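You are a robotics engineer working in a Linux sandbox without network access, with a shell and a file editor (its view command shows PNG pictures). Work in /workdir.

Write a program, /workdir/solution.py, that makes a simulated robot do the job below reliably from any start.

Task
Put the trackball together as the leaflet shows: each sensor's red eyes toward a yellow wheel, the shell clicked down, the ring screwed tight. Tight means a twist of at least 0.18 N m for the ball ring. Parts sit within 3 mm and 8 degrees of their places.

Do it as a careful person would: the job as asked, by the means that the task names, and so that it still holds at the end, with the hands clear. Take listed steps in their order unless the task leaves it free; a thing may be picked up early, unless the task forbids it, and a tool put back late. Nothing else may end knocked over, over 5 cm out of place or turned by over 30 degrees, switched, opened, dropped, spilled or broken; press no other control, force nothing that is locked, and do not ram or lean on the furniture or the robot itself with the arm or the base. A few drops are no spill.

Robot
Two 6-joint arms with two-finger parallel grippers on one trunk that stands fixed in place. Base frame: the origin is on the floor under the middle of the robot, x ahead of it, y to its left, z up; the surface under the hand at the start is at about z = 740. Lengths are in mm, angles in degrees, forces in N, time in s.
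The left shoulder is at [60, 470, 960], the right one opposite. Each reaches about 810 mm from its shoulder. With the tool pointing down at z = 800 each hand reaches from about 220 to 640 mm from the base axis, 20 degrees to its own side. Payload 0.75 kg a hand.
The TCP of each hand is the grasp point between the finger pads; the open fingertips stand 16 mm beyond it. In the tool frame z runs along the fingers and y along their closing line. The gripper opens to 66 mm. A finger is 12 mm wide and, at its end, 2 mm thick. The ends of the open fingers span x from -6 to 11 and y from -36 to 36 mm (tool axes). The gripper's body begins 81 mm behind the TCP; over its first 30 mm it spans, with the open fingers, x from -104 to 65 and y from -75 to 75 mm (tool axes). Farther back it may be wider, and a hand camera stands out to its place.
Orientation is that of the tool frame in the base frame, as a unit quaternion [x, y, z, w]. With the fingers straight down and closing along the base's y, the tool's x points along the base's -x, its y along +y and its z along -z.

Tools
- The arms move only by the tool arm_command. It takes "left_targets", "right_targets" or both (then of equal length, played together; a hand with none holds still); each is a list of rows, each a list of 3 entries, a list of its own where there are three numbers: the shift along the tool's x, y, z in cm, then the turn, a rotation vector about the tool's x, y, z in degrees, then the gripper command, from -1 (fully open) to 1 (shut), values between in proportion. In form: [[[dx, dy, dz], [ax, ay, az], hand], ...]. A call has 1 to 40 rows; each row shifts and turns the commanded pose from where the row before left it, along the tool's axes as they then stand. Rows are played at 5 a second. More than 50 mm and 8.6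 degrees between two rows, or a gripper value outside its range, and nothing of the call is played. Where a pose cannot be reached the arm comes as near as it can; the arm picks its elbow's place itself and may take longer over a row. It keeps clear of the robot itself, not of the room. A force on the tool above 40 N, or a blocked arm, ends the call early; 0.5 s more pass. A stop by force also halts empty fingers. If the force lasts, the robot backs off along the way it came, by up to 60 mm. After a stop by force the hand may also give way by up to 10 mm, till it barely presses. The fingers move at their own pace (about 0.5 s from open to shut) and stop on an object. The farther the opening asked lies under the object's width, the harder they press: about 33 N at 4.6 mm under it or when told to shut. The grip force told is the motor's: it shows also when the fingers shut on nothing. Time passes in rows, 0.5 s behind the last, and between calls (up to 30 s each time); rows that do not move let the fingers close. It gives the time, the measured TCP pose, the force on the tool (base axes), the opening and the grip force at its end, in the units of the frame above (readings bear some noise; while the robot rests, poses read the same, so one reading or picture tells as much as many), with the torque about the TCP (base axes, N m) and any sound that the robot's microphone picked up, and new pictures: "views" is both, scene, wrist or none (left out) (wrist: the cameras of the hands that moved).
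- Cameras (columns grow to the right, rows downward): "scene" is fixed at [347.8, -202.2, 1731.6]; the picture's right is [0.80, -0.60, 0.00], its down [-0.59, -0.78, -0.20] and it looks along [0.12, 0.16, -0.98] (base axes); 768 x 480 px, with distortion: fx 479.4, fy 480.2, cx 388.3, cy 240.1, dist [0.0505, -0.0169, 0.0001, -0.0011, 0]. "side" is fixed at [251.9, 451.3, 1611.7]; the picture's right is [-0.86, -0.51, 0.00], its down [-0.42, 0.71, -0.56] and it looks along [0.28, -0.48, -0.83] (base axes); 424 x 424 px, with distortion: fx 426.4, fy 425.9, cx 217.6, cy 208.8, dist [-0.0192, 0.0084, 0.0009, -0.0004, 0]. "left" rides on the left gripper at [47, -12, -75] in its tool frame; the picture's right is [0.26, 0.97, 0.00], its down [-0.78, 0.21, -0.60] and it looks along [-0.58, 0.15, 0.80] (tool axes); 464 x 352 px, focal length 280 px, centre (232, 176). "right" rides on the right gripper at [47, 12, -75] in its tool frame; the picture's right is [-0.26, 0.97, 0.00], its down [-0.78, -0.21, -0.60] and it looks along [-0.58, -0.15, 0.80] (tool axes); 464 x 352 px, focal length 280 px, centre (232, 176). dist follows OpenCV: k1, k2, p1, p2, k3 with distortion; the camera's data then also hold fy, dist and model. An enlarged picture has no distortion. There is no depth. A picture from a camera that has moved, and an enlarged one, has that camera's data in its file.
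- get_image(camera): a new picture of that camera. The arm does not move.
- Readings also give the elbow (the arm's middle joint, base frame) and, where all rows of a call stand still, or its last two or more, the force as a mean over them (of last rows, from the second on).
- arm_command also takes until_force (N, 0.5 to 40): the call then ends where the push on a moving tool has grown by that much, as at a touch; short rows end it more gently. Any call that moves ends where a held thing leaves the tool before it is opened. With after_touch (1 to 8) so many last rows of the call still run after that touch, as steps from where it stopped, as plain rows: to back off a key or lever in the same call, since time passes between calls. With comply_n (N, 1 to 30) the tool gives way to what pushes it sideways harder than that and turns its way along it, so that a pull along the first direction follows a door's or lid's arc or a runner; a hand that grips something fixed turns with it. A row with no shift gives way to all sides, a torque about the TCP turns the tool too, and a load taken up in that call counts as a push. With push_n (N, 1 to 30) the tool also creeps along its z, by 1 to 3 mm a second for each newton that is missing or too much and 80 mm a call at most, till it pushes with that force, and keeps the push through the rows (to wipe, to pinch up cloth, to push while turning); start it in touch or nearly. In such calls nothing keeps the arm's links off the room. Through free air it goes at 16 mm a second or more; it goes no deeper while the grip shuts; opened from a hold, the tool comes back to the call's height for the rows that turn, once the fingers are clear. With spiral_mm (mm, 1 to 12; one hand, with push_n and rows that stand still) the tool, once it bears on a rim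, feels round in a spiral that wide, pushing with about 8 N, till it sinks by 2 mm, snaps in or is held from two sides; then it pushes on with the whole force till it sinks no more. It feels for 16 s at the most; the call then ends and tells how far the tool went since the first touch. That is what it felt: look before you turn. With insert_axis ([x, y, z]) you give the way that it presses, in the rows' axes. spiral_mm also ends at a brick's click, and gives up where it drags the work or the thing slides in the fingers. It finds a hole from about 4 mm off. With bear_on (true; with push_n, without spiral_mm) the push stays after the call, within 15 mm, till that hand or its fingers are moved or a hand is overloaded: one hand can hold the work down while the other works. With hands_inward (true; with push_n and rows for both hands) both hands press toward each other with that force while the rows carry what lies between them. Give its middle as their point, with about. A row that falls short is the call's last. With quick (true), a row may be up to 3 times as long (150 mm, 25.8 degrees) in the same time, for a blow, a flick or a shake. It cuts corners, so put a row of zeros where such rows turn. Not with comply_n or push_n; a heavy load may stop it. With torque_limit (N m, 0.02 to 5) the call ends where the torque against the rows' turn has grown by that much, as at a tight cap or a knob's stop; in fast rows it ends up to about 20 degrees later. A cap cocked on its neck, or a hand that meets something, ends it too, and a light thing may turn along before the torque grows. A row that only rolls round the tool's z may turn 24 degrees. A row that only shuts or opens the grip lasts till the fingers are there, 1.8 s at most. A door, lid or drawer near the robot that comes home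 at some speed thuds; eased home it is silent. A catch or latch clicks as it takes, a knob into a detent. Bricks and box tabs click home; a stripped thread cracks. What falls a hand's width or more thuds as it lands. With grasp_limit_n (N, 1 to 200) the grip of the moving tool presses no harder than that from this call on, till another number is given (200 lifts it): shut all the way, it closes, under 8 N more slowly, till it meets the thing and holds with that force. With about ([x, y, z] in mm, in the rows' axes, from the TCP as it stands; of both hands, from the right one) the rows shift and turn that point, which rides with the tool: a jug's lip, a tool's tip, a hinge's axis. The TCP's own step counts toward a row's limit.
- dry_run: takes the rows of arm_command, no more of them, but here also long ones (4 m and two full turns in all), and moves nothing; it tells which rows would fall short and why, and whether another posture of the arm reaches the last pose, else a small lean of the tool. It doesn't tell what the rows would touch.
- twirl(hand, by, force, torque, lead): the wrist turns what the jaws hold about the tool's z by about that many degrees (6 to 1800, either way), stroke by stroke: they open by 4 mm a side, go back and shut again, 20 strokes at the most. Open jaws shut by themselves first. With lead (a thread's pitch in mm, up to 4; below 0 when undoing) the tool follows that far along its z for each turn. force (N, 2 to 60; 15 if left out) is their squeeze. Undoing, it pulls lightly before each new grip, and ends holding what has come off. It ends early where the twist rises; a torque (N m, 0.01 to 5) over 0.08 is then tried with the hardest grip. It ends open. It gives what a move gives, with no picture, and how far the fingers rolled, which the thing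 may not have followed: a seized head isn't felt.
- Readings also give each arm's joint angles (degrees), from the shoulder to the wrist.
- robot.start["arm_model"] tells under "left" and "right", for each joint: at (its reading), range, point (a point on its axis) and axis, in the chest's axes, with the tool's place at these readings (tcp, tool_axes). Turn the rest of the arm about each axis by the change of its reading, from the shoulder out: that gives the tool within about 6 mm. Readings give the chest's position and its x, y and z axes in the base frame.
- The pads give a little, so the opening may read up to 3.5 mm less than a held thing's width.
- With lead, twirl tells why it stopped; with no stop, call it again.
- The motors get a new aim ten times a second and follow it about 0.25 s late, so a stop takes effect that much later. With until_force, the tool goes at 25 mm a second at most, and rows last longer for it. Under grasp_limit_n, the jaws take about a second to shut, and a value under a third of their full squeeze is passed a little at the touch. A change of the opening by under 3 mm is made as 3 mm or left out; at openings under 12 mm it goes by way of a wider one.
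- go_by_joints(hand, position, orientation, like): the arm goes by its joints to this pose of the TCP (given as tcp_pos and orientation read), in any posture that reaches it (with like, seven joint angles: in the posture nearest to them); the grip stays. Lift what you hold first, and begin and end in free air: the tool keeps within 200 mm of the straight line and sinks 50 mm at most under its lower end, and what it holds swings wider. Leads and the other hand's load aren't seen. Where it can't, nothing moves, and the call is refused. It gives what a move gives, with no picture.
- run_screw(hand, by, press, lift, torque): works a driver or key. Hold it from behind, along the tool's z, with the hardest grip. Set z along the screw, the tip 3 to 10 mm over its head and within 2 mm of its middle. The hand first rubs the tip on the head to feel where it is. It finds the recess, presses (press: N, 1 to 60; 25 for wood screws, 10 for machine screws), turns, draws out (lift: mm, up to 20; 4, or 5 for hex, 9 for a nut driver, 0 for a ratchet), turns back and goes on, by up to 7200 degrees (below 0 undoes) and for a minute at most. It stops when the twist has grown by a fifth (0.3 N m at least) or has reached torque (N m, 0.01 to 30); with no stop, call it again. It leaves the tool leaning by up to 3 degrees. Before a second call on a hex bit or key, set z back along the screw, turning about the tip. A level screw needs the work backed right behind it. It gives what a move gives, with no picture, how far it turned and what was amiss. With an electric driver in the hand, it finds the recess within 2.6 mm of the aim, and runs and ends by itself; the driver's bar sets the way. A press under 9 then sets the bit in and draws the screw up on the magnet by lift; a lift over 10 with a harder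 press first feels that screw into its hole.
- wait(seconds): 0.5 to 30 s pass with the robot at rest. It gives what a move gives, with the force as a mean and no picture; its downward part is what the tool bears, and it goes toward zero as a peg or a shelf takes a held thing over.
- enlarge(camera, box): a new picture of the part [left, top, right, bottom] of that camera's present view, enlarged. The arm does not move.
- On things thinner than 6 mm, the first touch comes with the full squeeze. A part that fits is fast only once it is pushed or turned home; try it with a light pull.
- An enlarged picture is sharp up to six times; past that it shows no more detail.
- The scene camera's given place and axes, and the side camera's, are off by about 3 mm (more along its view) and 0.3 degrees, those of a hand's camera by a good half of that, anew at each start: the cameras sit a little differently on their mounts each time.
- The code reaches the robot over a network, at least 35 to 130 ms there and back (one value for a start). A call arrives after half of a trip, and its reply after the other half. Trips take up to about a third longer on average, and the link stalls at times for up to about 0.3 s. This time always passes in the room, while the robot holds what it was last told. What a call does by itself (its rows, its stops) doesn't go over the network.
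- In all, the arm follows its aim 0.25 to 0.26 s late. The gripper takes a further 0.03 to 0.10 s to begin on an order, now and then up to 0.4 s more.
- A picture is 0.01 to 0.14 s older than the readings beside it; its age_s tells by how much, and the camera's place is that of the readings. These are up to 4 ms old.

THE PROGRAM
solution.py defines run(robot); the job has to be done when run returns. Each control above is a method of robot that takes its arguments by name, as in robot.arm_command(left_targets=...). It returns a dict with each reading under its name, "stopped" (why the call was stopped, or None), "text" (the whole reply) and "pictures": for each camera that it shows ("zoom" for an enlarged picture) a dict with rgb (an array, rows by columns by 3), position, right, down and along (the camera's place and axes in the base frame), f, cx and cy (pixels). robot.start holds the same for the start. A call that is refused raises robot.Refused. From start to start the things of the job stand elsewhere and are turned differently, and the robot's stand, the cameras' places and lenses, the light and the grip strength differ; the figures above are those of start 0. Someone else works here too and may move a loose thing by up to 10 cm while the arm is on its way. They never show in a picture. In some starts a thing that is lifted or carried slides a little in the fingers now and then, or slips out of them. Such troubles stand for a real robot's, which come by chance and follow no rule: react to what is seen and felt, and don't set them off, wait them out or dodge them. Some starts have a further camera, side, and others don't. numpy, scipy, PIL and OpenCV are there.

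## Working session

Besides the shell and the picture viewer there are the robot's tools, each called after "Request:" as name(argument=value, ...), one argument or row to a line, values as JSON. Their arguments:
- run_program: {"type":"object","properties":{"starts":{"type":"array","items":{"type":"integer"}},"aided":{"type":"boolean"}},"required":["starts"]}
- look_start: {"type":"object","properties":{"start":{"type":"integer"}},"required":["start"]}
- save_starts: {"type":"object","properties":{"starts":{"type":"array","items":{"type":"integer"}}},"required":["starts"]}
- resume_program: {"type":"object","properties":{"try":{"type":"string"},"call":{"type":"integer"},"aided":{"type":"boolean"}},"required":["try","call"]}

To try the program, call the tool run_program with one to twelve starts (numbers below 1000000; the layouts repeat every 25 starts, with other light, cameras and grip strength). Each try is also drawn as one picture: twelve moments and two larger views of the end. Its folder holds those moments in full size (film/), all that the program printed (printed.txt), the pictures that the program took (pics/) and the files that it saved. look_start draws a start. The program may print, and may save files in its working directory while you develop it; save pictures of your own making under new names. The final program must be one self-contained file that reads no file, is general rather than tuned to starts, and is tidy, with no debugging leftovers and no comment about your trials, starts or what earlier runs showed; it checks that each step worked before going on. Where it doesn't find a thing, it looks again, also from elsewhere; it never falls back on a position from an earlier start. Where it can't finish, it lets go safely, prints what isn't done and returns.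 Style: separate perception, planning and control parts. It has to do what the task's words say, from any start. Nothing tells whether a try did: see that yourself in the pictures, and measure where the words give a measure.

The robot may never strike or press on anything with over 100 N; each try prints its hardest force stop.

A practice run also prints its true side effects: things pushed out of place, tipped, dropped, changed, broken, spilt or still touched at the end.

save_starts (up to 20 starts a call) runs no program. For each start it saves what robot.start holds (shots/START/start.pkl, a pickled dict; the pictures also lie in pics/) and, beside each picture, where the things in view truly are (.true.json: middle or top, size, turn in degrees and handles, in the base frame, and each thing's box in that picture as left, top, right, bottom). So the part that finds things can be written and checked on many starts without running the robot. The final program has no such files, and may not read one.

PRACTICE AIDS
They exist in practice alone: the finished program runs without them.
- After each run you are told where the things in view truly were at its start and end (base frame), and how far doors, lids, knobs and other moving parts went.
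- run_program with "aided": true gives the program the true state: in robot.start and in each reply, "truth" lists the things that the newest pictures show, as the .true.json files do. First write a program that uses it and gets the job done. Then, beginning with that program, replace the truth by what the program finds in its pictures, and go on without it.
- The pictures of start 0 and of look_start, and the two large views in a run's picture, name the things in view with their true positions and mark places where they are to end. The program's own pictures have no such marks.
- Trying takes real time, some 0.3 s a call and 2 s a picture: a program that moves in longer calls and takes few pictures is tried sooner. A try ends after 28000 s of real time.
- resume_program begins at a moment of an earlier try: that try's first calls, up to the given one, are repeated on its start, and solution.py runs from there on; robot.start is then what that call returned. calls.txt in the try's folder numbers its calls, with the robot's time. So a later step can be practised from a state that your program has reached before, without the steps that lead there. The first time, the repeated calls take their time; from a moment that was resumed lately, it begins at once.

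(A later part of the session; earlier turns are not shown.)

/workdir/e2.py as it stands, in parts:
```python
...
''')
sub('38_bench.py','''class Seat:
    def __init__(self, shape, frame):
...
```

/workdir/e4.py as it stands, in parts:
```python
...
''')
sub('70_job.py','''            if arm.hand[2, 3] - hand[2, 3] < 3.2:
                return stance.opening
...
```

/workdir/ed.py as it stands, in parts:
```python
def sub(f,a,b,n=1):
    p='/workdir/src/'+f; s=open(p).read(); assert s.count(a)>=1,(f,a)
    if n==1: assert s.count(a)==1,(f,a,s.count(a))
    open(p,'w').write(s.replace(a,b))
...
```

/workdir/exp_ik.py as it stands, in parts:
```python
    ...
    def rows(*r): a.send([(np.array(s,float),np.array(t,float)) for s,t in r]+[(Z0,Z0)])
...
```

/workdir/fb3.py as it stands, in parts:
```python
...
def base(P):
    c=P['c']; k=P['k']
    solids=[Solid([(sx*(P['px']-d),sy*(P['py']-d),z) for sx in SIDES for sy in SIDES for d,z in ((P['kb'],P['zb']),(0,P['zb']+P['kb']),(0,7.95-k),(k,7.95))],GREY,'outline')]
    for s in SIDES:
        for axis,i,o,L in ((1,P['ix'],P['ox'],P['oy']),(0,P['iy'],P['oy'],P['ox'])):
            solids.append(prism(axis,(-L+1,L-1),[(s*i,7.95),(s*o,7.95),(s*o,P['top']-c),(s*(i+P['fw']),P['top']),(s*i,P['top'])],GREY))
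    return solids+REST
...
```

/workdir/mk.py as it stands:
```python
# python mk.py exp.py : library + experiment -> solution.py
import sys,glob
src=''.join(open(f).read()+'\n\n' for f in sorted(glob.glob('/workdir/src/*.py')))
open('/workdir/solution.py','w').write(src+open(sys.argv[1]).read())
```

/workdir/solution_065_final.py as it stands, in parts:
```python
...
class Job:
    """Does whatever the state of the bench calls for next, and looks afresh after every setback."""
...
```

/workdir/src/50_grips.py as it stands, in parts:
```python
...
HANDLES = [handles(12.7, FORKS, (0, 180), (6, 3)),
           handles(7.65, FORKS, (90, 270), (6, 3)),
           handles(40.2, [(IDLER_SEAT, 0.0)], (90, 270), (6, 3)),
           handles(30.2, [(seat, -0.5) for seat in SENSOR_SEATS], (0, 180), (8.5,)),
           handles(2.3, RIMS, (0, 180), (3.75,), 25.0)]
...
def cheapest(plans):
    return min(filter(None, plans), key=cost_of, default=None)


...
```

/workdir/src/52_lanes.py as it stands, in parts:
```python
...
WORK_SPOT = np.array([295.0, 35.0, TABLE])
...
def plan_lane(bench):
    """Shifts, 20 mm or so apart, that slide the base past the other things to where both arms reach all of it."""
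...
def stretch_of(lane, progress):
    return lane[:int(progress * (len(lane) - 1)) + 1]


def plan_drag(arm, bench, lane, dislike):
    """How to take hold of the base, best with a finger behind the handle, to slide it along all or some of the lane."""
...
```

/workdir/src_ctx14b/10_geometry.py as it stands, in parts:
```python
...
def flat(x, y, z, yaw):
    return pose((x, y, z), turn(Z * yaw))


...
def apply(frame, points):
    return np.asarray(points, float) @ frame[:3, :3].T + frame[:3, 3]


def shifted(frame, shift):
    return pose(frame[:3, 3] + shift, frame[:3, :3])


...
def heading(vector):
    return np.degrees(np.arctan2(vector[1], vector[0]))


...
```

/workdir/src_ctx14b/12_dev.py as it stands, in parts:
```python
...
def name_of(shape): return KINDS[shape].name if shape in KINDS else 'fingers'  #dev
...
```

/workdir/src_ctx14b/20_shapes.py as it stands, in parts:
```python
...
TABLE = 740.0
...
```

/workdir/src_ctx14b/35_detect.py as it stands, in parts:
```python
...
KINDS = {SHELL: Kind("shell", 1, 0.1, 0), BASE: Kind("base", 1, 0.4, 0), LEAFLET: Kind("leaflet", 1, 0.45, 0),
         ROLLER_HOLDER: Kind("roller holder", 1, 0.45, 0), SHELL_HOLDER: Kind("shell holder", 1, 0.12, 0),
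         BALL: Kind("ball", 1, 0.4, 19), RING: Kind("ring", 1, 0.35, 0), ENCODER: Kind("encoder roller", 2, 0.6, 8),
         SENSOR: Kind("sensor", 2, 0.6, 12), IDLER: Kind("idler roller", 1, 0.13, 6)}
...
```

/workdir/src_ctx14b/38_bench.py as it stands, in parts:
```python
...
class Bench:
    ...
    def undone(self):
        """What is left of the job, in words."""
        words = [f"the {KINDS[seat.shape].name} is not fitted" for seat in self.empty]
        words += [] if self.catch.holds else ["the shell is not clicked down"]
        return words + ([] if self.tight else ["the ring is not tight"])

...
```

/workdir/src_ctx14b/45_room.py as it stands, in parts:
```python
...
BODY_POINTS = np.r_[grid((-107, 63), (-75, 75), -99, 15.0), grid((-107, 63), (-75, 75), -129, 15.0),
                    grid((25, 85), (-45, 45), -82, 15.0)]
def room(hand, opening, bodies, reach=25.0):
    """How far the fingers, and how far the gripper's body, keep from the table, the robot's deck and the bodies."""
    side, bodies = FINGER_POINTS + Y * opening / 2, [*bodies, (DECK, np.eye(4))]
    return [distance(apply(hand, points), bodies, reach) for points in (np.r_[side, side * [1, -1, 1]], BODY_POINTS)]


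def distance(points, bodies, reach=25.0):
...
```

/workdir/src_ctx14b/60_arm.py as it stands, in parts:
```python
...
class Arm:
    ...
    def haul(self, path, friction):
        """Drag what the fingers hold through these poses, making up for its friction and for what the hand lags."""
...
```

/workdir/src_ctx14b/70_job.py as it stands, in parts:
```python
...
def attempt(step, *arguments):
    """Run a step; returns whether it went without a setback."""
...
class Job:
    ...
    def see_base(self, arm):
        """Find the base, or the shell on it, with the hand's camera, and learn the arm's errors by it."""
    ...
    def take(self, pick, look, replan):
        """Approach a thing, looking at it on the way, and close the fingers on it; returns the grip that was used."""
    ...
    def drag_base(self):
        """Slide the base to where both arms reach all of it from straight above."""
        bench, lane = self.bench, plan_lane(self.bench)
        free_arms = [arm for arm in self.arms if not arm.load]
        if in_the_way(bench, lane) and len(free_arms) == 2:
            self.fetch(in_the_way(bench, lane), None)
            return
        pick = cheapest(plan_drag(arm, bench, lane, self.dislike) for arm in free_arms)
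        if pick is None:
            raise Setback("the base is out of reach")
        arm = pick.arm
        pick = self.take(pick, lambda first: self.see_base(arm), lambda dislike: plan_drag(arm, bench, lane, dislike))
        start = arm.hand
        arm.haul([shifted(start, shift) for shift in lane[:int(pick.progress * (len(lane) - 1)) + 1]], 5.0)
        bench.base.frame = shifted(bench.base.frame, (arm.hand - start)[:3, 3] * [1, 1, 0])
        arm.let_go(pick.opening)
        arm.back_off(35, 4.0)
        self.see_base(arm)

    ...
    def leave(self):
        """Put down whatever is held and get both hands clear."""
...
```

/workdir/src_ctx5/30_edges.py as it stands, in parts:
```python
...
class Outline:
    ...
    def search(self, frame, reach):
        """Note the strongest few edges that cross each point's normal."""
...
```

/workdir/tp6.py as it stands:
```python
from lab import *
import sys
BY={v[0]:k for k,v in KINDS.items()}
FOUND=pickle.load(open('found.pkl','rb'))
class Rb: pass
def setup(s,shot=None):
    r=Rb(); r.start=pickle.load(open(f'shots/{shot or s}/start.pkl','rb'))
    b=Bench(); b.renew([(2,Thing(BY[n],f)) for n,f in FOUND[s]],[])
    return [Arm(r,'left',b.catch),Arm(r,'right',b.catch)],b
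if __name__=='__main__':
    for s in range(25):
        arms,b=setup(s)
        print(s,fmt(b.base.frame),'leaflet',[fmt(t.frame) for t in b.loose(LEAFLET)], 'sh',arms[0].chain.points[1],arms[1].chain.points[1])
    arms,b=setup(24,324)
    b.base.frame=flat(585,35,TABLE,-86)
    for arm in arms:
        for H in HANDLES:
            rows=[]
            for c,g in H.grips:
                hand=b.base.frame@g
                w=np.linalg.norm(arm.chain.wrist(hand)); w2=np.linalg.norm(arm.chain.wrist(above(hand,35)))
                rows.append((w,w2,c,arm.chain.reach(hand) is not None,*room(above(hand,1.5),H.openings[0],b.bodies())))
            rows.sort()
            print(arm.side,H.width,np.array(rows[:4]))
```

```bash
cd /workdir && export OMP_NUM_THREADS=1 OPENBLAS_NUM_THREADS=1 && python - <<'EOF'
from ed import *
sub('70_job.py','''        pick = self.take(pick, lambda first: self.see_base(arm), lambda dislike: plan_drag(arm, bench, lane, dislike))
        start = arm.hand
        arm.haul([shifted(start, shift) for shift in lane[:int(pick.progress * (len(lane) - 1)) + 1]], 5.0)
''','''        pick = self.take(pick, lambda first: self.see_base(arm),
                         lambda dislike: plan_drag(arm, bench, plan_lane(bench), dislike))
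        start = arm.hand
        arm.haul([shifted(start, shift) for shift in stretch_of(plan_lane(bench), pick.progress)], 5.0)
''')
sub('38_bench.py','''        words = [f"the {KINDS[seat.shape].name} is not fitted" for seat in self.empty]
''','''        counts = collections.Counter(KINDS[seat.shape].name for seat in self.empty)
        words = [f"{count} {name}{'s are' if count > 1 else ' is'} not fitted" for name, count in counts.items()]
''')
EOF
cp tp8.pkl tp8_old.pkl; sed -i 's/Pool(4)/Pool(2)/' tp8.py; time python tp8.py
```

```text
3 [595.7 27.8 740.0 | 0.0 0.0 yaw -89.7] ('left', 7.65, 69, 0.6, 30, np.float64(15.6))
3 [583.8 23.6 740.0 | 0.0 0.0 yaw -89.1] ('left', 7.65, 65, 0.6, 30, np.float64(15.5))
5 [552.2 13.3 740.0 | 0.0 0.0 yaw 4.9] ('left', 7.65, 62, 1.0, 36, np.float64(12.7))
5 [562.6 -6.9 740.0 | 0.0 0.0 yaw 4.6] ('right', 7.65, 80, 0.6, 30, np.float64(8.4))
5 [547.6 31.8 740.0 | 0.0 0.0 yaw 2.8] ('left', 7.65, 41, 1.0, 30, np.float64(19.4))
5 [538.8 8.8 740.0 | 0.0 0.0 yaw 1.9] ('left', 7.65, 56, 1.0, 36, np.float64(6.0))
8 [564.3 -43.5 740.0 | 0.0 0.0 yaw 81.1] ('right', 12.7, 42, 1.0, 30, np.float64(6.4))
8 [552.0 -29.1 740.0 | 0.0 0.0 yaw 80.1] ('right', 12.7, 41, 1.0, 30, np.float64(6.4))
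8 [559.5 -21.7 740.0 | 0.0 0.0 yaw 93.1] ('right', 12.7, 41, 1.0, 30, np.float64(6.4))
8 [578.6 -53.3 740.0 | 0.0 0.0 yaw 91.8] ('right', 12.7, 36, 1.0, 30, np.float64(6.4))
9 [600.2 61.5 740.0 | 0.0 0.0 yaw -102.5] ('left', 30.2, 94, 0.6, 30, np.float64(25.0))
9 [617.9 49.9 740.0 | 0.0 0.0 yaw -101.0] ('left', 30.2, 113, 0.6, 36, np.float64(18.8))
9 [620.3 54.7 740.0 | 0.0 0.0 yaw -98.7] ('left', 7.65, 110, 0.2, 30, np.float64(0.8))
9 [621.0 20.2 740.0 | 0.0 0.0 yaw -96.5] ('left', 2.3, 132, 0.6, 30, np.float64(25.0))
9 [570.1 -4.3 740.0 | 0.0 0.0 yaw -106.7] ('left', 7.65, 79, 0.35, 36, np.float64(19.3))
9 [591.1 8.3 740.0 | 0.0 0.0 yaw -104.2] ('left', 7.65, 79, 0.35, 36, np.float64(19.3))
10 [594.5 -26.3 740.0 | 0.0 0.0 yaw -27.6] ('right', 40.2, 92, 0.6, 36, np.float64(17.0))
10 [580.6 -6.0 740.0 | 0.0 0.0 yaw -28.2] ('right', 7.65, 81, 0.6, 36, np.float64(17.0))
10 [579.3 -3.8 740.0 | 0.0 0.0 yaw -27.2] ('right', 7.65, 80, 0.6, 36, np.float64(17.0))
11 [563.7 19.7 740.0 | 0.0 0.0 yaw -99.4] ('left', 7.65, 62, 0.6, 30, np.float64(20.3))
11 [531.2 5.1 740.0 | 0.0 0.0 yaw -111.3] ('left', 40.2, 43, 1.0, 24, np.float64(7.2))
11 [541.2 5.0 740.0 | 0.0 0.0 yaw -105.9] ('left', 40.2, 48, 1.0, 24, np.float64(7.9))
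11 [573.3 -7.5 740.0 | 0.0 0.0 yaw -105.4] ('left', 7.65, 78, 0.35, 36, np.float64(9.5))
11 [544.1 11.4 740.0 | 0.0 0.0 yaw -110.5] ('left', 40.2, 49, 1.0, 24, np.float64(6.8))
11 [560.7 -3.6 740.0 | 0.0 0.0 yaw -102.1] ('left', 7.65, 65, 0.6, 30, np.float64(17.2))
12 [578.7 24.1 740.0 | 0.0 0.0 yaw 18.8] ('left', 12.7, 83, 0.6, 36, np.float64(17.8))
12 [567.1 18.8 740.0 | 0.0 0.0 yaw 11.1] ('left', 12.7, 80, 0.6, 36, np.float64(21.9))
12 [579.5 28.9 740.0 | 0.0 0.0 yaw 21.2] ('left', 7.65, 77, 0.6, 30, np.float64(0.5))
12 [587.6 12.4 740.0 | 0.0 0.0 yaw 8.6] ('left', 12.7, 106, 0.6, 30, np.float64(25.0))
12 [596.4 13.7 740.0 | 0.0 0.0 yaw 12.8] ('left', 12.7, 114, 0.6, 30, np.float64(25.0))
12 [578.8 41.6 740.0 | 0.0 0.0 yaw 10.9] ('left', 7.65, 55, 1.0, 30, np.float64(15.3))
12 [569.3 17.3 740.0 | 0.0 0.0 yaw 11.7] ('left', 12.7, 80, 0.6, 36, np.float64(21.9))
13 [606.1 -39.8 740.0 | 0.0 0.0 yaw -20.6] ('right', 7.65, 82, 0.6, 36, np.float64(20.0))
13 [582.5 -71.0 740.0 | 0.0 0.0 yaw -25.2] ('right', 30.2, 54, 1.0, 24, np.float64(9.6))
13 [583.0 -66.4 740.0 | 0.0 0.0 yaw -25.5] ('right', 30.2, 54, 1.0, 24, np.float64(9.6))
14 [579.2 1.8 740.0 | 0.0 0.0 yaw -101.7] ('left', 7.65, 79, 0.35, 36, np.float64(16.8))
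14 [585.4 18.4 740.0 | 0.0 0.0 yaw -102.1] ('left', 7.65, 74, 0.6, 30, np.float64(9.6))
15 [510.4 12.4 740.0 | 0.0 0.0 yaw 143.0] ('left', 12.7, 42, 1.0, 36, np.float64(12.3))
16 [579.6 34.1 740.0 | 0.0 0.0 yaw -102.8] ('left', 7.65, 80, 0.6, 24, np.float64(4.2))
16 [571.8 53.3 740.0 | 0.0 0.0 yaw -103.4] ('left', 7.65, 48, 1.0, 24, np.float64(0.5))
16 [569.5 3.3 740.0 | 0.0 0.0 yaw -104.3] ('left', 7.65, 66, 0.6, 30, np.float64(0.5))
16 [601.0 17.8 740.0 | 0.0 0.0 yaw -102.2] ('left', 7.65, 104, 0.35, 36, np.float64(1.5))
16 [588.2 7.5 740.0 | 0.0 0.0 yaw -97.5] ('left', 7.65, 89, 0.2, 36, np.float64(8.1))
18 [605.2 51.3 740.0 | 0.0 0.0 yaw -87.4] ('left', 7.65, 74, 0.6, 30, np.float64(9.2))
18 [590.2 15.8 740.0 | 0.0 0.0 yaw -90.2] ('left', 7.65, 81, 0.6, 30, np.float64(21.6))
19 [607.7 -19.8 740.0 | 0.0 0.0 yaw 96.9] None
19 [601.6 -2.3 740.0 | 0.0 0.0 yaw 110.5] ('right', 7.65, 102, 0.6, 36, np.float64(4.4))
19 [607.3 -6.7 740.0 | 0.0 0.0 yaw 103.4] ('left', 2.3, 125, 0.6, 30, np.float64(13.1))
19 [606.1 -45.5 740.0 | 0.0 0.0 yaw 97.9] ('right', 7.65, 90, 0.6, 36, np.float64(10.6))
19 [612.3 -9.8 740.0 | 0.0 0.0 yaw 99.6] None
22 [525.5 -4.4 740.0 | 0.0 0.0 yaw 114.7] ('right', 12.7, 44, 1.0, 30, np.float64(6.0))
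22 [506.3 -0.3 740.0 | 0.0 0.0 yaw 122.8] ('right', 12.7, 38, 1.0, 30, np.float64(8.2))
24 [569.7 -16.5 740.0 | 0.0 0.0 yaw -84.4] ('left', 7.65, 76, 0.6, 36, np.float64(20.8))
24 [570.6 12.5 740.0 | 0.0 0.0 yaw -89.9] ('left', 7.65, 66, 0.6, 30, np.float64(19.5))
24 [580.5 -12.9 740.0 | 0.0 0.0 yaw -88.9] ('left', 7.65, 88, 0.35, 36, np.float64(20.8))
200 2
real	4m6.981s
user	7m49.173s
sys	0m0.482s
```

```bash
cd /workdir && export OMP_NUM_THREADS=1 OPENBLAS_NUM_THREADS=1 && cat > tp9.py <<'EOF'
from tp6 import *
arms,b=setup(16)
b.base.frame=f=flat(571.8,53.3,TABLE,-103.4)
lane=plan_lane(b)
t=time.time(); p=cheapest(plan_drag(a,b,lane,lambda h:0) for a in arms); print(time.time()-t)
print(p.cost,p.progress,p.handling.width)
hand=f@p.offset
for sh in lane:
    h=shifted(hand,sh)
    print(h[:3,3],[(name_of(t.shape),round(distance(apply(h,BODY_POINTS),[t.body]),1)) for t in b.things if distance(apply(h,BODY_POINTS),[t.body])<25],distance(apply(h,BODY_POINTS),[]),room(h,20,[])[1],distance(apply(h,BODY_POINTS),[t.body for t in b.things],6))
EOF
python tp9.py; sed -n 110,170p src/10_geometry.py
```

```text
2.10300350189209
47.88642391614985 1.0 7.65
[568.34  77.16 754.  ] [('sensor', np.float64(11.8)), ('sensor', np.float64(3.1))] 25.0 25.0 6
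[550.28  76.61 754.  ] [('sensor', np.float64(2.0)), ('sensor', np.float64(10.6))] 25.0 25.0 6
[532.22  76.07 754.  ] [('sensor', np.float64(1.2)), ('sensor', np.float64(17.0))] 25.0 25.0 6
[514.16  75.52 754.  ] [('sensor', np.float64(0.5))] 25.0 25.0 6
[496.1   74.98 754.  ] [('encoder roller', np.float64(24.9)), ('sensor', np.float64(0.7))] 25.0 25.0 6
[478.04  74.43 754.  ] [('sensor', np.float64(6.4))] 25.0 25.0 6
[459.98  73.88 754.  ] [('sensor', np.float64(12.8))] 25.0 25.0 6
[441.92  73.34 754.  ] [] 25.0 25.0 6
[423.86  72.79 754.  ] [] 25.0 25.0 6
[405.8   72.25 754.  ] [] 25.0 25.0 6
[387.74  71.7  754.  ] [] 25.0 25.0 6
[369.68  71.15 754.  ] [] 25.0 25.0 6
[351.62  70.61 754.  ] [] 25.0 25.0 6
[333.56  70.06 754.  ] [] 25.0 25.0 6
[315.5   69.52 754.  ] [] 25.0 25.0 6
[297.44  68.97 754.  ] [] 25.0 12.303871603847938 6
    return Solid(list(itertools.product(xs, ys, zs)), colour, trace)


def prism(axis, span, outline, colour, trace="all"):
    """An outline, given in the other two coordinates, drawn out along an axis."""
    return Solid([np.insert(np.array(p, float), axis, s) for p in outline for s in span], colour, trace)


def circle(radius, count=32, start=0.0):
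    a = np.radians(start) + np.arange(count) * 2 * np.pi / count
    return radius * np.stack([np.cos(a), np.sin(a)], 1)


def tube(inner, outer, zs, colour, count=32, trace="all"):
    a, b = circle(inner, count), circle(outer, count)
    return [prism(2, zs, [a[k - 1], a[k], b[k - 1], b[k]], colour, trace) for k in range(count)]


class Shape:
    """A rigid thing made of solids, with points sampled along its edges."""

    def __init__(self, solids, spacing=1.0):
        self.solids = solids
        self.colours = np.array([s.colour for s in solids])
        self.corners = np.concatenate([s.corners for s in solids])
        self.middles = np.array([(s.corners.max(0) + s.corners.min(0)) / 2 for s in solids])
        self.radii = np.array([np.linalg.norm(s.corners - m, axis=1).max() for s, m in zip(solids, self.middles)])
        points, tangents, sides, smooth = [], [], [], []
        for solid in solids:
            for (a, b), side in zip(solid.ends, solid.sides) if solid.trace else ():
                count = max(1, int(np.linalg.norm(b - a) / spacing))
                points.append(a + np.outer((np.arange(count) + 0.5) / count, b - a))
                tangents.append(np.tile(unit(b - a), (count, 1)))
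                sides.append(np.tile(side, (count, 1, 1)))
                smooth.append(np.full(count, solid.trace == "outline" or side[0] @ side[1] > 0.9))
        if points:
            self.points, self.tangents, self.sides, self.smooth = map(np.concatenate, (points, tangents, sides, smooth))

    def cast(self, eye, rays):
        """Distance, solid (or -1) and face normal that each unit ray from the eye meets first."""
        depth, which, normal = np.full(len(rays), np.inf), np.full(len(rays), -1), np.zeros((len(rays), 3))
        offsets = self.middles - eye
        miss = (offsets ** 2).sum(1) - (rays @ offsets.T) ** 2
        for k, solid in enumerate(self.solids):
            near = np.flatnonzero(miss[:, k] <= self.radii[k] ** 2)
            if not len(near):
                continue
            slope = rays[near] @ solid.planes[:, :3].T
            slope[np.abs(slope) < 1e-9] = 1e-9
            along = -(solid.planes[:, :3] @ eye + solid.planes[:, 3]) / slope
            entries = np.where(slope < 0, along, -np.inf)
            face, enter = entries.argmax(1), entries.max(1)
            hit = (enter > 0) & (enter < np.where(slope > 0, along, np.inf).min(1)) & (enter < depth[near])
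            depth[near[hit]], which[near[hit]], normal[near[hit]] = enter[hit], k, solid.planes[face[hit], :3]
        return depth, which, normal

    def clearance(self, points):
        """A lower bound of each point's distance from the shape; negative inside."""
        return np.min([(points @ s.planes[:, :3].T + s.planes[:, 3]).max(1) for s in self.solids], 0)
```

```bash
cd /workdir && cat > exp_rim.py <<'EOF'
def run(robot):
    del HANDLES[:-1]
    job = Job(robot)
    sure = False
    for k in range(7):
        if job.bench.base is not None and sure and np.linalg.norm((job.bench.neck - WORK_SPOT)[:2]) <= 45:
            break
        sure = (sure or attempt(job.regroup)) and attempt(job.advance)
    print('neck', job.bench.neck, heading(job.bench.base.frame[:3, 0]))
    job.leave()
EOF
python mk.py exp_rim.py
```

```text
(no output)
```

Request:
run_program(
  starts=[409,410,413,419,412,407],
)

```text
start 409: the program ran to its end; ended at 84 s after 55 calls; force stops 0; side effects: none; picture: runs/067_start409/film.png
truly, at the start (base frame, mm): trackball base middle [554.0, 23.0, 752.0], turned -102.0 degrees; encoder roller middle [515.0, 314.0, 752.0], turned 142.0 degrees; sensor board middle [552.0, 170.0, 762.0], turned -86.0 degrees; encoder roller middle [479.0, 240.0, 758.0], turned 117.0 degrees; sensor board middle [478.0, 165.0, 762.0], turned -86.0 degrees; idler roller middle [479.0, 80.0, 746.0], turned -174.0 degrees; tracker ball middle [559.0, -301.0, 769.0], turned 87.0 degrees; trackball shell middle [543.0, -152.0, 766.0], turned -96.0 degrees; ball ring middle [495.0, -261.0, 755.0], turned 84.0 degrees; roller holder middle [517.0, 221.0, 754.0], turned -86.0 degrees; shell holder middle [545.0, -198.0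, 754.0], turned -96.0 degrees
truly, at the end (base frame, mm): trackball base middle [290.0, 45.0, 752.0], turned -99.0 degrees; encoder roller middle [515.0, 314.0, 752.0], turned 142.0 degrees; sensor board middle [552.0, 170.0, 762.0], turned -86.0 degrees; encoder roller middle [479.0, 240.0, 758.0], turned 117.0 degrees; sensor board middle [478.0, 165.0, 762.0], turned -86.0 degrees; idler roller middle [455.0, 80.0, 746.0], turned 136.0 degrees; tracker ball middle [559.0, -301.0, 769.0], turned 87.0 degrees; trackball shell middle [543.0, -152.0, 766.0], turned -96.0 degrees; ball ring middle [495.0, -261.0, 755.0], turned 84.0 degrees
neck [307.91  43.31 739.82] -99.35384788070049

start 410: the program ran to its end; ended at 135 s after 84 calls; force stops 0; side effects: none; picture: runs/067_start410/film.png
truly, at the start (base frame, mm): trackball base middle [578.0, 31.0, 752.0], turned -35.0 degrees; encoder roller middle [564.0, 258.0, 758.0], turned 23.0 degrees; sensor board middle [552.0, 167.0, 762.0], turned -90.0 degrees; encoder roller middle [535.0, 338.0, 748.0], turned -164.0 degrees; sensor board middle [478.0, 167.0, 762.0], turned -90.0 degrees; idler roller middle [492.0, 207.0, 756.0], turned -161.0 degrees; tracker ball middle [568.0, -304.0, 772.0], turned 141.0 degrees; trackball shell middle [514.0, -171.0, 766.0], turned -96.0 degrees; ball ring middle [446.0, -317.0, 755.0], turned -155.0 degrees; roller holder middle [520.0, 220.0, 754.0], turned -90.0 degrees; shell holder middle [516.0, -217.0, 754.0], turned -96.0 degrees; trackball leaflet middle [790.0, 95.0, 873.0], turned -94.0 degrees
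truly, at the end (base frame, mm): trackball base middle [292.0, 15.0, 752.0], turned -17.0 degrees; encoder roller middle [564.0, 258.0, 758.0], turned 23.0 degrees; sensor board middle [552.0, 167.0, 762.0], turned -90.0 degrees; encoder roller middle [535.0, 338.0, 748.0], turned -164.0 degrees; sensor board middle [478.0, 167.0, 762.0], turned -90.0 degrees; idler roller middle [492.0, 207.0, 756.0], turned -161.0 degrees; tracker ball middle [568.0, -304.0, 772.0], turned 141.0 degrees; trackball shell middle [514.0, -171.0, 766.0], turned -96.0 degrees; ball ring middle [446.0, -317.0, 755.0], turned -155.0 degrees
Setback: the left arm was stopped in row 6 (left hand): the held thing left the tool; the commanded pose is now the measured one.
neck [290.46  30.07 739.92] -16.871296989385275

start 413: the program ran to its end; ended at 120 s after 73 calls; force stops 0; side effects: none; picture: runs/067_start413/film.png
truly, at the start (base frame, mm): trackball base middle [579.0, -27.0, 752.0], turned -25.0 degrees; encoder roller middle [586.0, 163.0, 758.0], turned -78.0 degrees; sensor board middle [552.0, 118.0, 762.0], turned -90.0 degrees; encoder roller middle [518.0, 208.0, 763.0], turned -90.0 degrees; sensor board middle [478.0, 118.0, 762.0], turned -90.0 degrees; idler roller middle [406.0, 183.0, 746.0], turned 77.0 degrees; tracker ball middle [567.0, -332.0, 773.0], turned -102.0 degrees; trackball shell middle [550.0, -208.0, 766.0], turned -102.0 degrees; ball ring middle [440.0, -323.0, 752.0], turned -89.0 degrees; shell holder middle [547.0, -254.0, 754.0], turned -102.0 degrees; roller holder middle [520.0, 170.0, 754.0], turned -90.0 degrees
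truly, at the end (base frame, mm): trackball base middle [290.0, 18.0, 752.0], turned -25.0 degrees; encoder roller middle [586.0, 163.0, 758.0], turned -78.0 degrees; sensor board middle [552.0, 118.0, 762.0], turned -90.0 degrees; encoder roller middle [518.0, 208.0, 763.0], turned -90.0 degrees; sensor board middle [478.0, 118.0, 762.0], turned -90.0 degrees; idler roller middle [406.0, 183.0, 746.0], turned 77.0 degrees; tracker ball middle [567.0, -332.0, 773.0], turned -102.0 degrees; trackball shell middle [550.0, -208.0, 766.0], turned -102.0 degrees; ball ring middle [440.0, -323.0, 752.0], turned -89.0 degrees
neck [295.28  31.47 739.91] -24.759628763215968

start 419: the program ran to its end; ended at 84 s after 54 calls; force stops 0; side effects: none; picture: runs/067_start419/film.png
truly, at the start (base frame, mm): trackball base middle [569.0, -24.0, 752.0], turned 103.0 degrees; encoder roller middle [453.0, 281.0, 748.0], turned -5.0 degrees; sensor board middle [573.0, 120.0, 762.0], turned -80.0 degrees; encoder roller middle [505.0, 143.0, 758.0], turned -161.0 degrees; sensor board middle [500.0, 107.0, 762.0], turned -80.0 degrees; idler roller middle [534.0, 56.0, 746.0], turned -27.0 degrees; tracker ball middle [566.0, -293.0, 769.0], turned 5.0 degrees; trackball shell middle [494.0, -179.0, 766.0], turned 76.0 degrees; ball ring middle [465.0, -348.0, 755.0], turned -138.0 degrees; shell holder middle [520.0, -250.0, 754.0], turned -90.0 degrees; roller holder middle [532.0, 166.0, 754.0], turned -80.0 degrees
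truly, at the end (base frame, mm): trackball base middle [295.0, 29.0, 752.0], turned 99.0 degrees; encoder roller middle [453.0, 281.0, 748.0], turned -5.0 degrees; sensor board middle [573.0, 120.0, 762.0], turned -80.0 degrees; encoder roller middle [505.0, 143.0, 758.0], turned -161.0 degrees; sensor board middle [500.0, 107.0, 762.0], turned -80.0 degrees; idler roller middle [534.0, 56.0, 746.0], turned -27.0 degrees; tracker ball middle [566.0, -293.0, 769.0], turned 5.0 degrees; trackball shell middle [494.0, -179.0, 766.0], turned 76.0 degrees; ball ring middle [465.0, -348.0, 755.0], turned -138.0 degrees
neck [289.05  23.66 739.79] 99.26901353705286

start 412: the program ran to its end; ended at 89 s after 51 calls; force stops 0; side effects: none; picture: runs/067_start412/film.png
truly, at the start (base frame, mm): trackball base middle [549.0, 41.0, 752.0], turned 14.0 degrees; encoder roller middle [541.0, 384.0, 748.0], turned -62.0 degrees; sensor board middle [552.0, 168.0, 762.0], turned -90.0 degrees; encoder roller middle [404.0, 250.0, 748.0], turned -51.0 degrees; sensor board middle [478.0, 168.0, 762.0], turned -90.0 degrees; idler roller middle [421.0, 189.0, 749.0], turned 163.0 degrees; tracker ball middle [572.0, -304.0, 769.0], turned 119.0 degrees; trackball shell middle [499.0, -140.0, 766.0], turned 175.0 degrees; ball ring middle [430.0, -313.0, 751.0], turned -108.0 degrees; shell holder middle [520.0, -200.0, 754.0], turned -90.0 degrees; roller holder middle [520.0, 220.0, 754.0], turned -90.0 degrees
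truly, at the end (base frame, mm): trackball base middle [303.0, 24.0, 752.0], turned 19.0 degrees; encoder roller middle [541.0, 384.0, 748.0], turned -62.0 degrees; sensor board middle [552.0, 168.0, 762.0], turned -90.0 degrees; encoder roller middle [404.0, 250.0, 748.0], turned -51.0 degrees; sensor board middle [478.0, 168.0, 762.0], turned -90.0 degrees; idler roller middle [421.0, 189.0, 749.0], turned 163.0 degrees; tracker ball middle [572.0, -304.0, 769.0], turned 119.0 degrees; trackball shell middle [499.0, -140.0, 766.0], turned 175.0 degrees; ball ring middle [430.0, -313.0, 751.0], turned -108.0 degrees
neck [301.81  34.61 740.13] 18.917643881338066

start 407: the program ran to its end; ended at 133 s after 74 calls; force stops 0; side effects: none; picture: runs/067_start407/film.png
truly, at the start (base frame, mm): trackball base middle [551.0, -22.0, 752.0], turned -98.0 degrees; encoder roller middle [582.0, 232.0, 758.0], turned 88.0 degrees; sensor board middle [552.0, 118.0, 762.0], turned -90.0 degrees; encoder roller middle [518.0, 208.0, 763.0], turned -90.0 degrees; sensor board middle [478.0, 118.0, 762.0], turned -90.0 degrees; idler roller middle [440.0, 75.0, 751.0], turned 65.0 degrees; tracker ball middle [567.0, -313.0, 773.0], turned -77.0 degrees; trackball shell middle [478.0, -202.0, 766.0], turned 152.0 degrees; ball ring middle [445.0, -354.0, 753.0], turned -5.0 degrees; shell holder middle [516.0, -251.0, 754.0], turned -77.0 degrees; roller holder middle [520.0, 170.0, 754.0], turned -90.0 degrees
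truly, at the end (base frame, mm): trackball base middle [266.0, 50.0, 752.0], turned -104.0 degrees; encoder roller middle [582.0, 232.0, 758.0], turned 88.0 degrees; sensor board middle [552.0, 118.0, 762.0], turned -90.0 degrees; encoder roller middle [518.0, 208.0, 763.0], turned -90.0 degrees; sensor board middle [478.0, 118.0, 762.0], turned -90.0 degrees; idler roller middle [440.0, 75.0, 751.0], turned 65.0 degrees; tracker ball middle [567.0, -313.0, 773.0], turned -77.0 degrees; trackball shell middle [478.0, -202.0, 766.0], turned 152.0 degrees; ball ring middle [445.0, -354.0, 753.0], turned -5.0 degrees
neck [272.2   49.3  740.16] -103.44690525517123
```

```bash
cd /workdir && for s in 409 410 413 419 412 407; do echo == $s; grep -E "pick base|width|haul|Setback| at |base \[" runs/067_start$s/log.txt | cut -c1-150 | awk '/haul/{n++; if(n%3!=1) next} {print}'; done
```

```text
== 409
  25    base [558.9 24.0 740.1 | -0.1 -0.1 yaw -102.1] [-0.48 -0.34  0.11  1.32 -1.19  1.53]
  25 pick base left [558.9 24.0 740.1 | -0.1 -0.1 yaw -102.1] cost 63 w 2.3 15.3 prog 1.0 tilt 10
  29    base [559.2 24.1 740.0 | -0.0 0.0 yaw -102.1] [-0.49 -0.34  0.11  1.37 -1.18  1.52]
  38    at (-0.23 0.21 0.12 | 0.1 -0.0 -0.2)
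  39    width 1.8
  41       haul [11.76 13.95  0.17] [0.94 1.12 0.  ] [15.2 -6.1 -5.3] 3.5
  47       haul [-1.41 -2.02  0.15] [0.61 0.67 0.  ] [14.9 -7.1 -2.1] 1.8
  53       haul [-0.74 -0.59  0.16] [0.55 0.4  0.  ] [14.5 -7.4 -2.7] 1.8
  58       haul [-0.01 -0.7  -0.26] [0.45 0.33 0.  ] [13.  -6.6 -3.8] 1.8
  64       haul [ 0.12 -0.33 -0.14] [0.4  0.25 0.  ] [11.4 -5.4 -0.7] 1.8
  74    base [295.6 45.3 739.8 | -0.1 0.1 yaw -99.4] [-0.49 -0.36 -0.14  1.54 -1.14  1.58]
== 410
  24    base [577.5 29.7 740.0 | -0.2 0.0 yaw -35.1] [ 0.15 -0.56  0.67  0.15 -0.05 -2.74]
  24 pick base left [577.5 29.7 740.0 | -0.2 0.0 yaw -35.1] cost 111 w 2.3 15.3 prog 0.6 tilt 18
  27    base [578.0 29.3 740.0 | 0.0 0.0 yaw -35.1] [ 0.14 -0.56  0.67  0.17 -0.05 -2.75]
  36    at (-0.05 -0.02 -0.05 | -0.0 0.3 -0.3)
  38    width 1.7
  39       haul [-0.12  1.03 -0.35] [-0.01  0.08  0.  ] [18.5 -4.6 -1.6] 2.0
  45       haul [-0.27  0.56  0.02] [0.07 0.21 0.  ] [15.7 -4.  -2.5] 3.6
  51 Setback: the left arm was stopped in row 6 (left hand): the held thing left the tool; the commanded pose is now the measured one.
  76    base [468.2 27.2 740.0 | -0.1 0.1 yaw -18.9] [ 0.47 -0.95  1.17  0.25  0.07 -2.38]
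  76 pick base left [468.2 27.2 740.0 | -0.1 0.1 yaw -18.9] cost 29 w 2.3 15.3 prog 1.0 tilt 0
  79    base [468.7 26.4 740.1 | -0.1 0.1 yaw -19.0] [ 0.47 -0.93  1.18  0.26 -0.05 -2.38]
 100    at (-0.42 1.14 1.62 | -0.2 0.1 0.0)
 101    width 1.7
 103       haul [9.08 3.04 0.09] [0.73 0.24 0.  ] [13.4 -4.6 -1.1] 1.7
 108       haul [0.88 0.52 0.04] [1.4  0.42 0.  ] [14.2 -8.5 -2.1] 1.7
 113       haul [-0.96  0.3   0.1 ] [1.56 0.4  0.  ] [11.9 -5.7 -3.2] 1.7
 118       haul [0.04 0.43 0.23] [1.6  0.47 0.  ] [10.3 -5.5 -3.6] 1.7
 125    base [286.8 18.1 739.9 | -0.1 0.1 yaw -16.9] [ 0.46 -1.01  1.11  0.24 -0.19 -2.4 ]
== 413
  25    base [585.1 -27.1 740.1 | -0.1 0.0 yaw -25.5] [ 0.26 -0.1  -0.12 -0.96 -1.3   0.19]
  25 pick base right [585.1 -27.1 740.1 | -0.1 0.0 yaw -25.5] cost 93 w 2.3 15.3 prog 0.6 tilt 24
  28    base [585.6 -26.9 740.0 | -0.0 0.1 yaw -25.5] [ 0.27 -0.1  -0.12 -1.01 -1.25  0.21]
  37    at (-0.95 -1.46 -0.07 | 0.2 -0.2 -0.1)
  38    width 1.8
  40       haul [ 2.31 -1.41 -0.42] [ 0.19 -0.11  0.  ] [16.2  4.4 -2.7] 1.6
  46       haul [-0.81 -0.09 -0.45] [ 0.48 -0.19  0.  ] [15.1  4.  -1.9] 1.6
  52       haul [-0.97 -0.15 -0.65] [ 0.19 -0.14  0.  ] [13.1  2.5 -0.9] 1.6
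  57       haul [-0.21 -0.44 -0.9 ] [ 0.25 -0.19  0.  ] [12.3  2.1 -2.4] 1.6
  65    base [400.4 -8.0 740.0 | -0.0 0.0 yaw -27.2] [ 0.27 -0.12 -0.14 -1.04 -1.25  0.19]
  80    base [393.6 -5.3 740.1 | 0.1 -0.1 yaw -26.8] [-0.62  0.02 -0.42 -0.22  2.73 -5.24]
  80 pick base left [393.6 -5.3 740.1 | 0.1 -0.1 yaw -26.8] cost 27 w 2.3 15.3 prog 1.0 tilt 0
  83    base [393.7 -5.2 739.9 | 0.1 -0.0 yaw -26.8] [-0.63  0.02 -0.44 -0.18  2.88 -5.26]
  91    at (-0.90 1.00 1.12 | 0.1 -0.2 -0.2)
  92    width 1.8
  97       haul [ 4.12  1.84 -0.28] [0.98 0.26 0.  ] [12.8 -6.9 -1.6] 1.8
 102       haul [ 1.48 -0.95 -0.27] [1.45 0.17 0.  ] [10.5 -8.8 -2.9] 1.8
 111    base [290.0 20.1 739.9 | 0.1 0.0 yaw -24.8] [-0.64  0.01 -0.47 -0.12  2.98 -5.28]
== 419
  23    base [574.4 -26.3 740.3 | 0.1 0.1 yaw 103.5] [ 0.73 -0.14  0.14 -2.15 -1.6   0.29]
  23 pick base right [574.4 -26.3 740.3 | 0.1 0.1 yaw 103.5] cost 80 w 2.3 15.3 prog 1.0 tilt 24
  26    base [574.8 -26.4 740.0 | 0.1 0.1 yaw 103.5] [ 0.75 -0.17  0.16 -2.23 -1.65  0.26]
  37    at (0.35 1.63 0.54 | -0.6 0.2 -0.3)
  39    width 2.0
  41       haul [ 1.56  0.1  -0.01] [0.12 0.01 0.  ] [18.3  6.1 -2.9] 2.0
  46       haul [0.64 0.87 0.23] [0.43 0.15 0.  ] [15.5  6.7 -2.1] 2.0
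  51       haul [ 4.02 -3.77  0.61] [ 0.95 -0.17  0.  ] [12.1  3.6 -8.4] 2.0
  57       haul [-0.77 -0.13  0.65] [ 0.97 -0.32  0.  ] [12.3  1.8 -3.8] 2.0
  62       haul [-0.53 -0.06  0.89] [ 0.98 -0.51  0.  ] [10.4  4.3 -6.8] 2.0
  67       haul [ 0.06 -0.27  0.74] [ 0.79 -0.44  0.  ] [11.   1.9 -4.5] 2.0
  74    base [301.4 25.7 739.8 | -0.0 -0.1 yaw 99.3] [ 0.77 -0.19 -0.08 -2.15 -1.55  0.39]
== 412
  29    base [551.4 40.2 740.1 | -0.1 0.0 yaw 13.9] [-0.12 -0.18  0.07  0.21 -0.98  4.16]
  29 pick base left [551.4 40.2 740.1 | -0.1 0.0 yaw 13.9] cost 63 w 2.3 15.3 prog 1.0 tilt 10
  32    base [552.0 40.0 740.0 | -0.1 0.0 yaw 14.1] [-0.11 -0.18  0.09  0.18 -1.07  4.19]
  42    at (-1.26 -1.68 -0.12 | 0.3 -0.3 0.0)
  43    width 1.9
  45       haul [ 6.22  4.31 -0.24] [0.5  0.34 0.  ] [16.9 -4.9 -0.8] 1.9
  50       haul [ 0.08 -0.68  0.02] [1.11 0.4  0.  ] [13.8 -4.8 -1.5] 1.9
  55       haul [-0.3  -0.37  0.07] [1.16 0.34 0.  ] [12.4 -4.2 -2.6] 2.2
  61       haul [ 0.72 -0.08 -0.39] [1.3  0.33 0.  ] [ 9.5 -2.1 -2.3] 2.2
  67       haul [-0.36 -0.39 -0.77] [1.29 0.26 0.  ] [10.3 -6.3 -4.8] 2.2
  75    base [305.9 22.8 740.1 | -0.1 0.0 yaw 18.9] [-0.08 -0.13  0.14  0.04 -1.07  4.25]
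== 407
  26    base [546.4 -17.3 740.0 | -0.2 0.0 yaw -98.0] [ 0.97  0.24 -0.64 -0.92  0.62 -2.82]
  26 pick base right [546.4 -17.3 740.0 | -0.2 0.0 yaw -98.0] cost 76 w 2.3 15.3 prog 0.6 tilt 10
  30    base [545.5 -17.2 740.0 | -0.2 0.1 yaw -97.9] [ 0.97  0.24 -0.69 -0.96  0.9  -2.78]
  38    at (-1.09 -1.68 0.54 | 0.4 -0.2 -0.0)
  39    width 1.8
  41       haul [ 8.44 -7.17 -0.33] [ 0.67 -0.57  0.  ] [15.9  6.9 -2. ] 1.8
  46       haul [-0.6   1.45 -0.37] [ 0.76 -0.39  0.  ] [13.4  6.4 -3.1] 1.8
  52       haul [-1.35 -0.14 -0.7 ] [ 0.66 -0.35  0.  ] [12.8  5.1 -3. ] 1.8
  62    base [388.1 -2.8 740.0 | -0.0 0.0 yaw -101.5] [ 0.97  0.23 -0.7  -0.96  0.96 -2.77]
  78    base [388.4 -0.8 740.0 | 0.1 0.2 yaw -101.7] [ 0.86  0.2  -0.6  -0.34  0.92 -3.17]
  78 pick base right [388.4 -0.8 740.0 | 0.1 0.2 yaw -101.7] cost 33 w 2.3 15.3 prog 1.0 tilt 0
  81    base [387.7 -6.9 740.8 | -2.3 -0.6 yaw -101.1] [ 0.92  0.35 -0.79 -1.6   2.38 -2.99]
  94    at (1.52 0.86 0.61 | -0.1 0.1 0.0)
  95    width 1.8
  97       haul [ 20.16 -17.15  -0.45] [ 1.61 -1.37  0.  ] [13.5  7.8 -3.9] 2.1
 105       haul [-44.39  34.43  -0.79] [-0.68  1.07  0.  ] [ 4.  13.4 -1.9] 1.8
 116       haul [ 24.51 -14.55  -0.89] [ 1.81 -0.3   0.  ] [ 6.3  1.6 -5. ] 2.1
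 122    base [260.0 52.2 740.0 | 0.9 0.5 yaw -103.4] [ 0.81  0.34 -1.04 -0.85  1.73 -3.48]
```

```bash
cd /workdir && sed -n '/ 62    base/,$p' runs/067_start407/log.txt | cut -c1-220; grep -n "" runs/067_start407/calls.txt | sed -n 55,76p | cut -c1-300
```

```text
  62    base [388.1 -2.8 740.0 | -0.0 0.0 yaw -101.5] [ 0.97  0.23 -0.7  -0.96  0.96 -2.77]
  78   see#4 base r12 s0.70 l0.85 /4 n330 (-1.58 1.77 -0.44 | 0.7 -0.4 -0.4)
  78    base [388.4 -0.8 740.0 | 0.1 0.2 yaw -101.7] [ 0.86  0.2  -0.6  -0.34  0.92 -3.17]
  78 pick base right [388.4 -0.8 740.0 | 0.1 0.2 yaw -101.7] cost 33 w 2.3 15.3 prog 1.0 tilt 0
  81   see#5 base r12 s0.72 l1.00 /4 n293 (-1.36 -0.39 2.72 | -1.1 4.2 0.3)
  81    base [387.7 -6.9 740.8 | -2.3 -0.6 yaw -101.1] [ 0.92  0.35 -0.79 -1.6   2.38 -2.99]
  84       try [-0.61  0.43 -2.56] q [ 45.67  54.05  58.01   3.63  64.51 -30.07] dq [-0.01  0.3  -0.08  0.23 -0.13 -0.03] on [ 0.01  1.16  0.16  0.02 -1.31 -0.04] sag [ 0.    0.34 -0.25  0.01 -0.21  0.08] [1.8 1.6 2.6]
  86       try [-1.29 -1.29 -2.1 ] q [ 45.73  53.73  58.53   3.28  64.45 -30.03] dq [ 0.05 -0.01  0.45 -0.12 -0.19  0.  ] on [ 0.01  1.16  0.16  0.02 -1.31 -0.04] sag [ 0.    0.34 -0.25  0.03 -0.17  0.08] [-1.2 -0.7  1.9
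  88       try [-0.63 -0.77  0.29] q [ 45.67  53.69  58.13   3.39  64.89 -30.11] dq [-0.01 -0.05  0.04 -0.01  0.25 -0.08] on [ 0.01  1.16  0.16  0.02 -1.31 -0.04] sag [ 0.    0.35 -0.26  0.04 -0.22  0.08] [-2.2 -1.   2.5
  88    settled 3 (0.87 0.48 -0.32 | -0.1 0.2 -0.1)
  90       sink (-0.33 -0.13 -7.75 | 0.0 0.0 0.1) lag -0.5 [0.9 0.  2.5]
  91       sink (0.85 0.51 -2.80 | -0.1 0.2 0.1) lag -1.5 [-1.2 -2.3  2.6]
  93       sink (0.78 0.60 -1.57 | -0.1 0.1 0.1) lag 0.0 [1.7 0.6 2.1]
  94       sink (1.52 0.86 0.61 | -0.1 0.1 0.0) lag -0.7 [1.2 1.4 1.9]
  94    at (1.52 0.86 0.61 | -0.1 0.1 0.0)
  95    width 1.8
  97       haul [ 20.16 -17.15  -0.45] [ 1.61 -1.37  0.  ] [13.5  7.8 -3.9] 2.1
  99       haul [-16.23  19.31  -0.53] [0.31 0.17 0.  ] [ 1.3 13.3 -1.9] 1.8
 102       haul [ 31.96 -23.15  -0.73] [ 2.87 -1.68  0.  ] [ 3.5  1.4 -5.3] 2.1
 105       haul [-44.39  34.43  -0.79] [-0.68  1.07  0.  ] [ 4.  13.4 -1.9] 1.8
 109       haul [ 34.49 -23.06  -0.63] [ 2.08 -0.77  0.  ] [10.4  6.5 -2.9] 2.1
 112       haul [-27.93  20.47  -0.77] [-0.16  0.87  0.  ] [-3.7 10.7 -4.9] 1.8
 116       haul [ 24.51 -14.55  -0.89] [ 1.81 -0.3   0.  ] [ 6.3  1.6 -5. ] 2.1
 122   see#6 base r12 s0.78 l0.96 /4 n349 (-1.27 2.14 -3.53 | 1.4 -4.3 -2.3)
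 122    base [260.0 52.2 740.0 | 0.9 0.5 yaw -103.4] [ 0.81  0.34 -1.04 -0.85  1.73 -3.48]
55:55 91.6 s arm_command
56:56 93.0 s arm_command
57:57 94.1 s arm_command
58:58 95.5 s arm_command
59:59 97.6 s arm_command
60:60 99.7 s arm_command
61:61 102.7 s arm_command
62:62 105.1 s arm_command
63:63 109.7 s arm_command
64:64 112.3 s arm_command
65:65 116.0 s arm_command
66:66 117.2 s arm_command
67:67 118.4 s arm_command
68:68 119.9 s arm_command
69:69 122.7 s arm_command
70:70 122.9 s enlarge
71:71 125.9 s arm_command
72:72 131.1 s arm_command
73:73 132.0 s go_by_joints
74:74 132.8 s go_by_joints
```

```bash
cd /workdir && cat > hs.py <<'EOF'
import glob,re,numpy as np,sys
np.set_printoptions(precision=0,suppress=True,linewidth=200)
for f in sorted(glob.glob(sys.argv[1])):
    cur=None; rows=[]
    def flush():
        if rows:
            e=np.array([np.hypot(*r[:2]) for r in rows])
            if e.max()>float(sys.argv[2]): print(f[5:17],cur,np.array([r[0] for r in rows]),'max %.0f'%e.max())
    n=0
    for l in open(f):
        if 'pick base' in l: flush(); rows=[]; cur=' '.join(l.split()[3:4]+l.split()[-7:])
        m=re.search(r'haul \[(.*?)\]',l)
        if m: rows.append([float(x) for x in m.group(1).split()])
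    flush()
EOF
python hs.py 'runs/0[4-6][0-9]_*/log.txt' 11; python hs.py 'runs/0[4-6][0-9]_*/log.txt' 0 | wc -l
```

```text
047_start132 right w 12.7 25.7 prog 1.0 tilt 0 [  5.  12.   3.  -4. -10.   6.   3.] max 14
047_start143 left w 40.2 53.2 prog 1.0 tilt 0 [12. -1.  8. -1.  0. -0.  3.  1. -0.] max 15
048_start157 right w 12.7 25.7 prog 1.0 tilt 0 [12. -0.  4.  2.  4. -3. -4. -2.] max 14
049_start20/ left w 7.65 20.65 prog 1.0 tilt 0 [ 9. -0.  2. -0.  1.  0. -0. -0. -0.] max 11
049_start7/l right w 12.7 25.7 prog 1.0 tilt 0 [ 4.  3.  2.  9.  1. -3. -4. -1. -0.] max 12
050_start157 right w 12.7 25.7 prog 1.0 tilt 0 [ 6.  3.  2. 13. -1. -9. -4. -7.  4.] max 16
050_start170 left w 7.65 20.65 prog 1.0 tilt 0 [ 9.  1.  1. -1. -0.  0. -2. -0. -1.] max 13
053_start219 right w 12.7 25.7 prog 1.0 tilt 30 [  1.   2.   2.   1.   2.   1.   1.   1.   4.   7.  15.  -2. -10.  -6.] max 17
053_start44/ right w 12.7 25.7 prog 1.0 tilt 0 [ 19. -27.  14. -17.  15. -13.  38.] max 43
054_start269 right w 12.7 25.7 prog 1.0 tilt 30 [ 2.  2.  1.  2.  2.  0.  1.  1.  0.  6.  4. 12. -4. -9. -6.] max 14
057_start323 left w 12.7 25.7 prog 1.0 tilt 0 [12. -4.  8. -1.  5. -0.  1.] max 13
065_start327 left w 40.2 53.2 prog 1.0 tilt 0 [13. -0.  6.  1.  3.  0. -3. -1.] max 15
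067_start407 right w 2.3 15.3 prog 0.6 tilt 10 [ 8. -1.  3. -1.  2. -2. -1.  0. -1.] max 11
067_start407 right w 2.3 15.3 prog 1.0 tilt 0 [ 20. -16.  32. -44.  34. -28.  25.] max 56
067_start409 left w 2.3 15.3 prog 1.0 tilt 10 [12.  0. -3. -1. -0.  0. -1. -1. -1. -0. -0. -1.  0.  0.  0.] max 18
140
```

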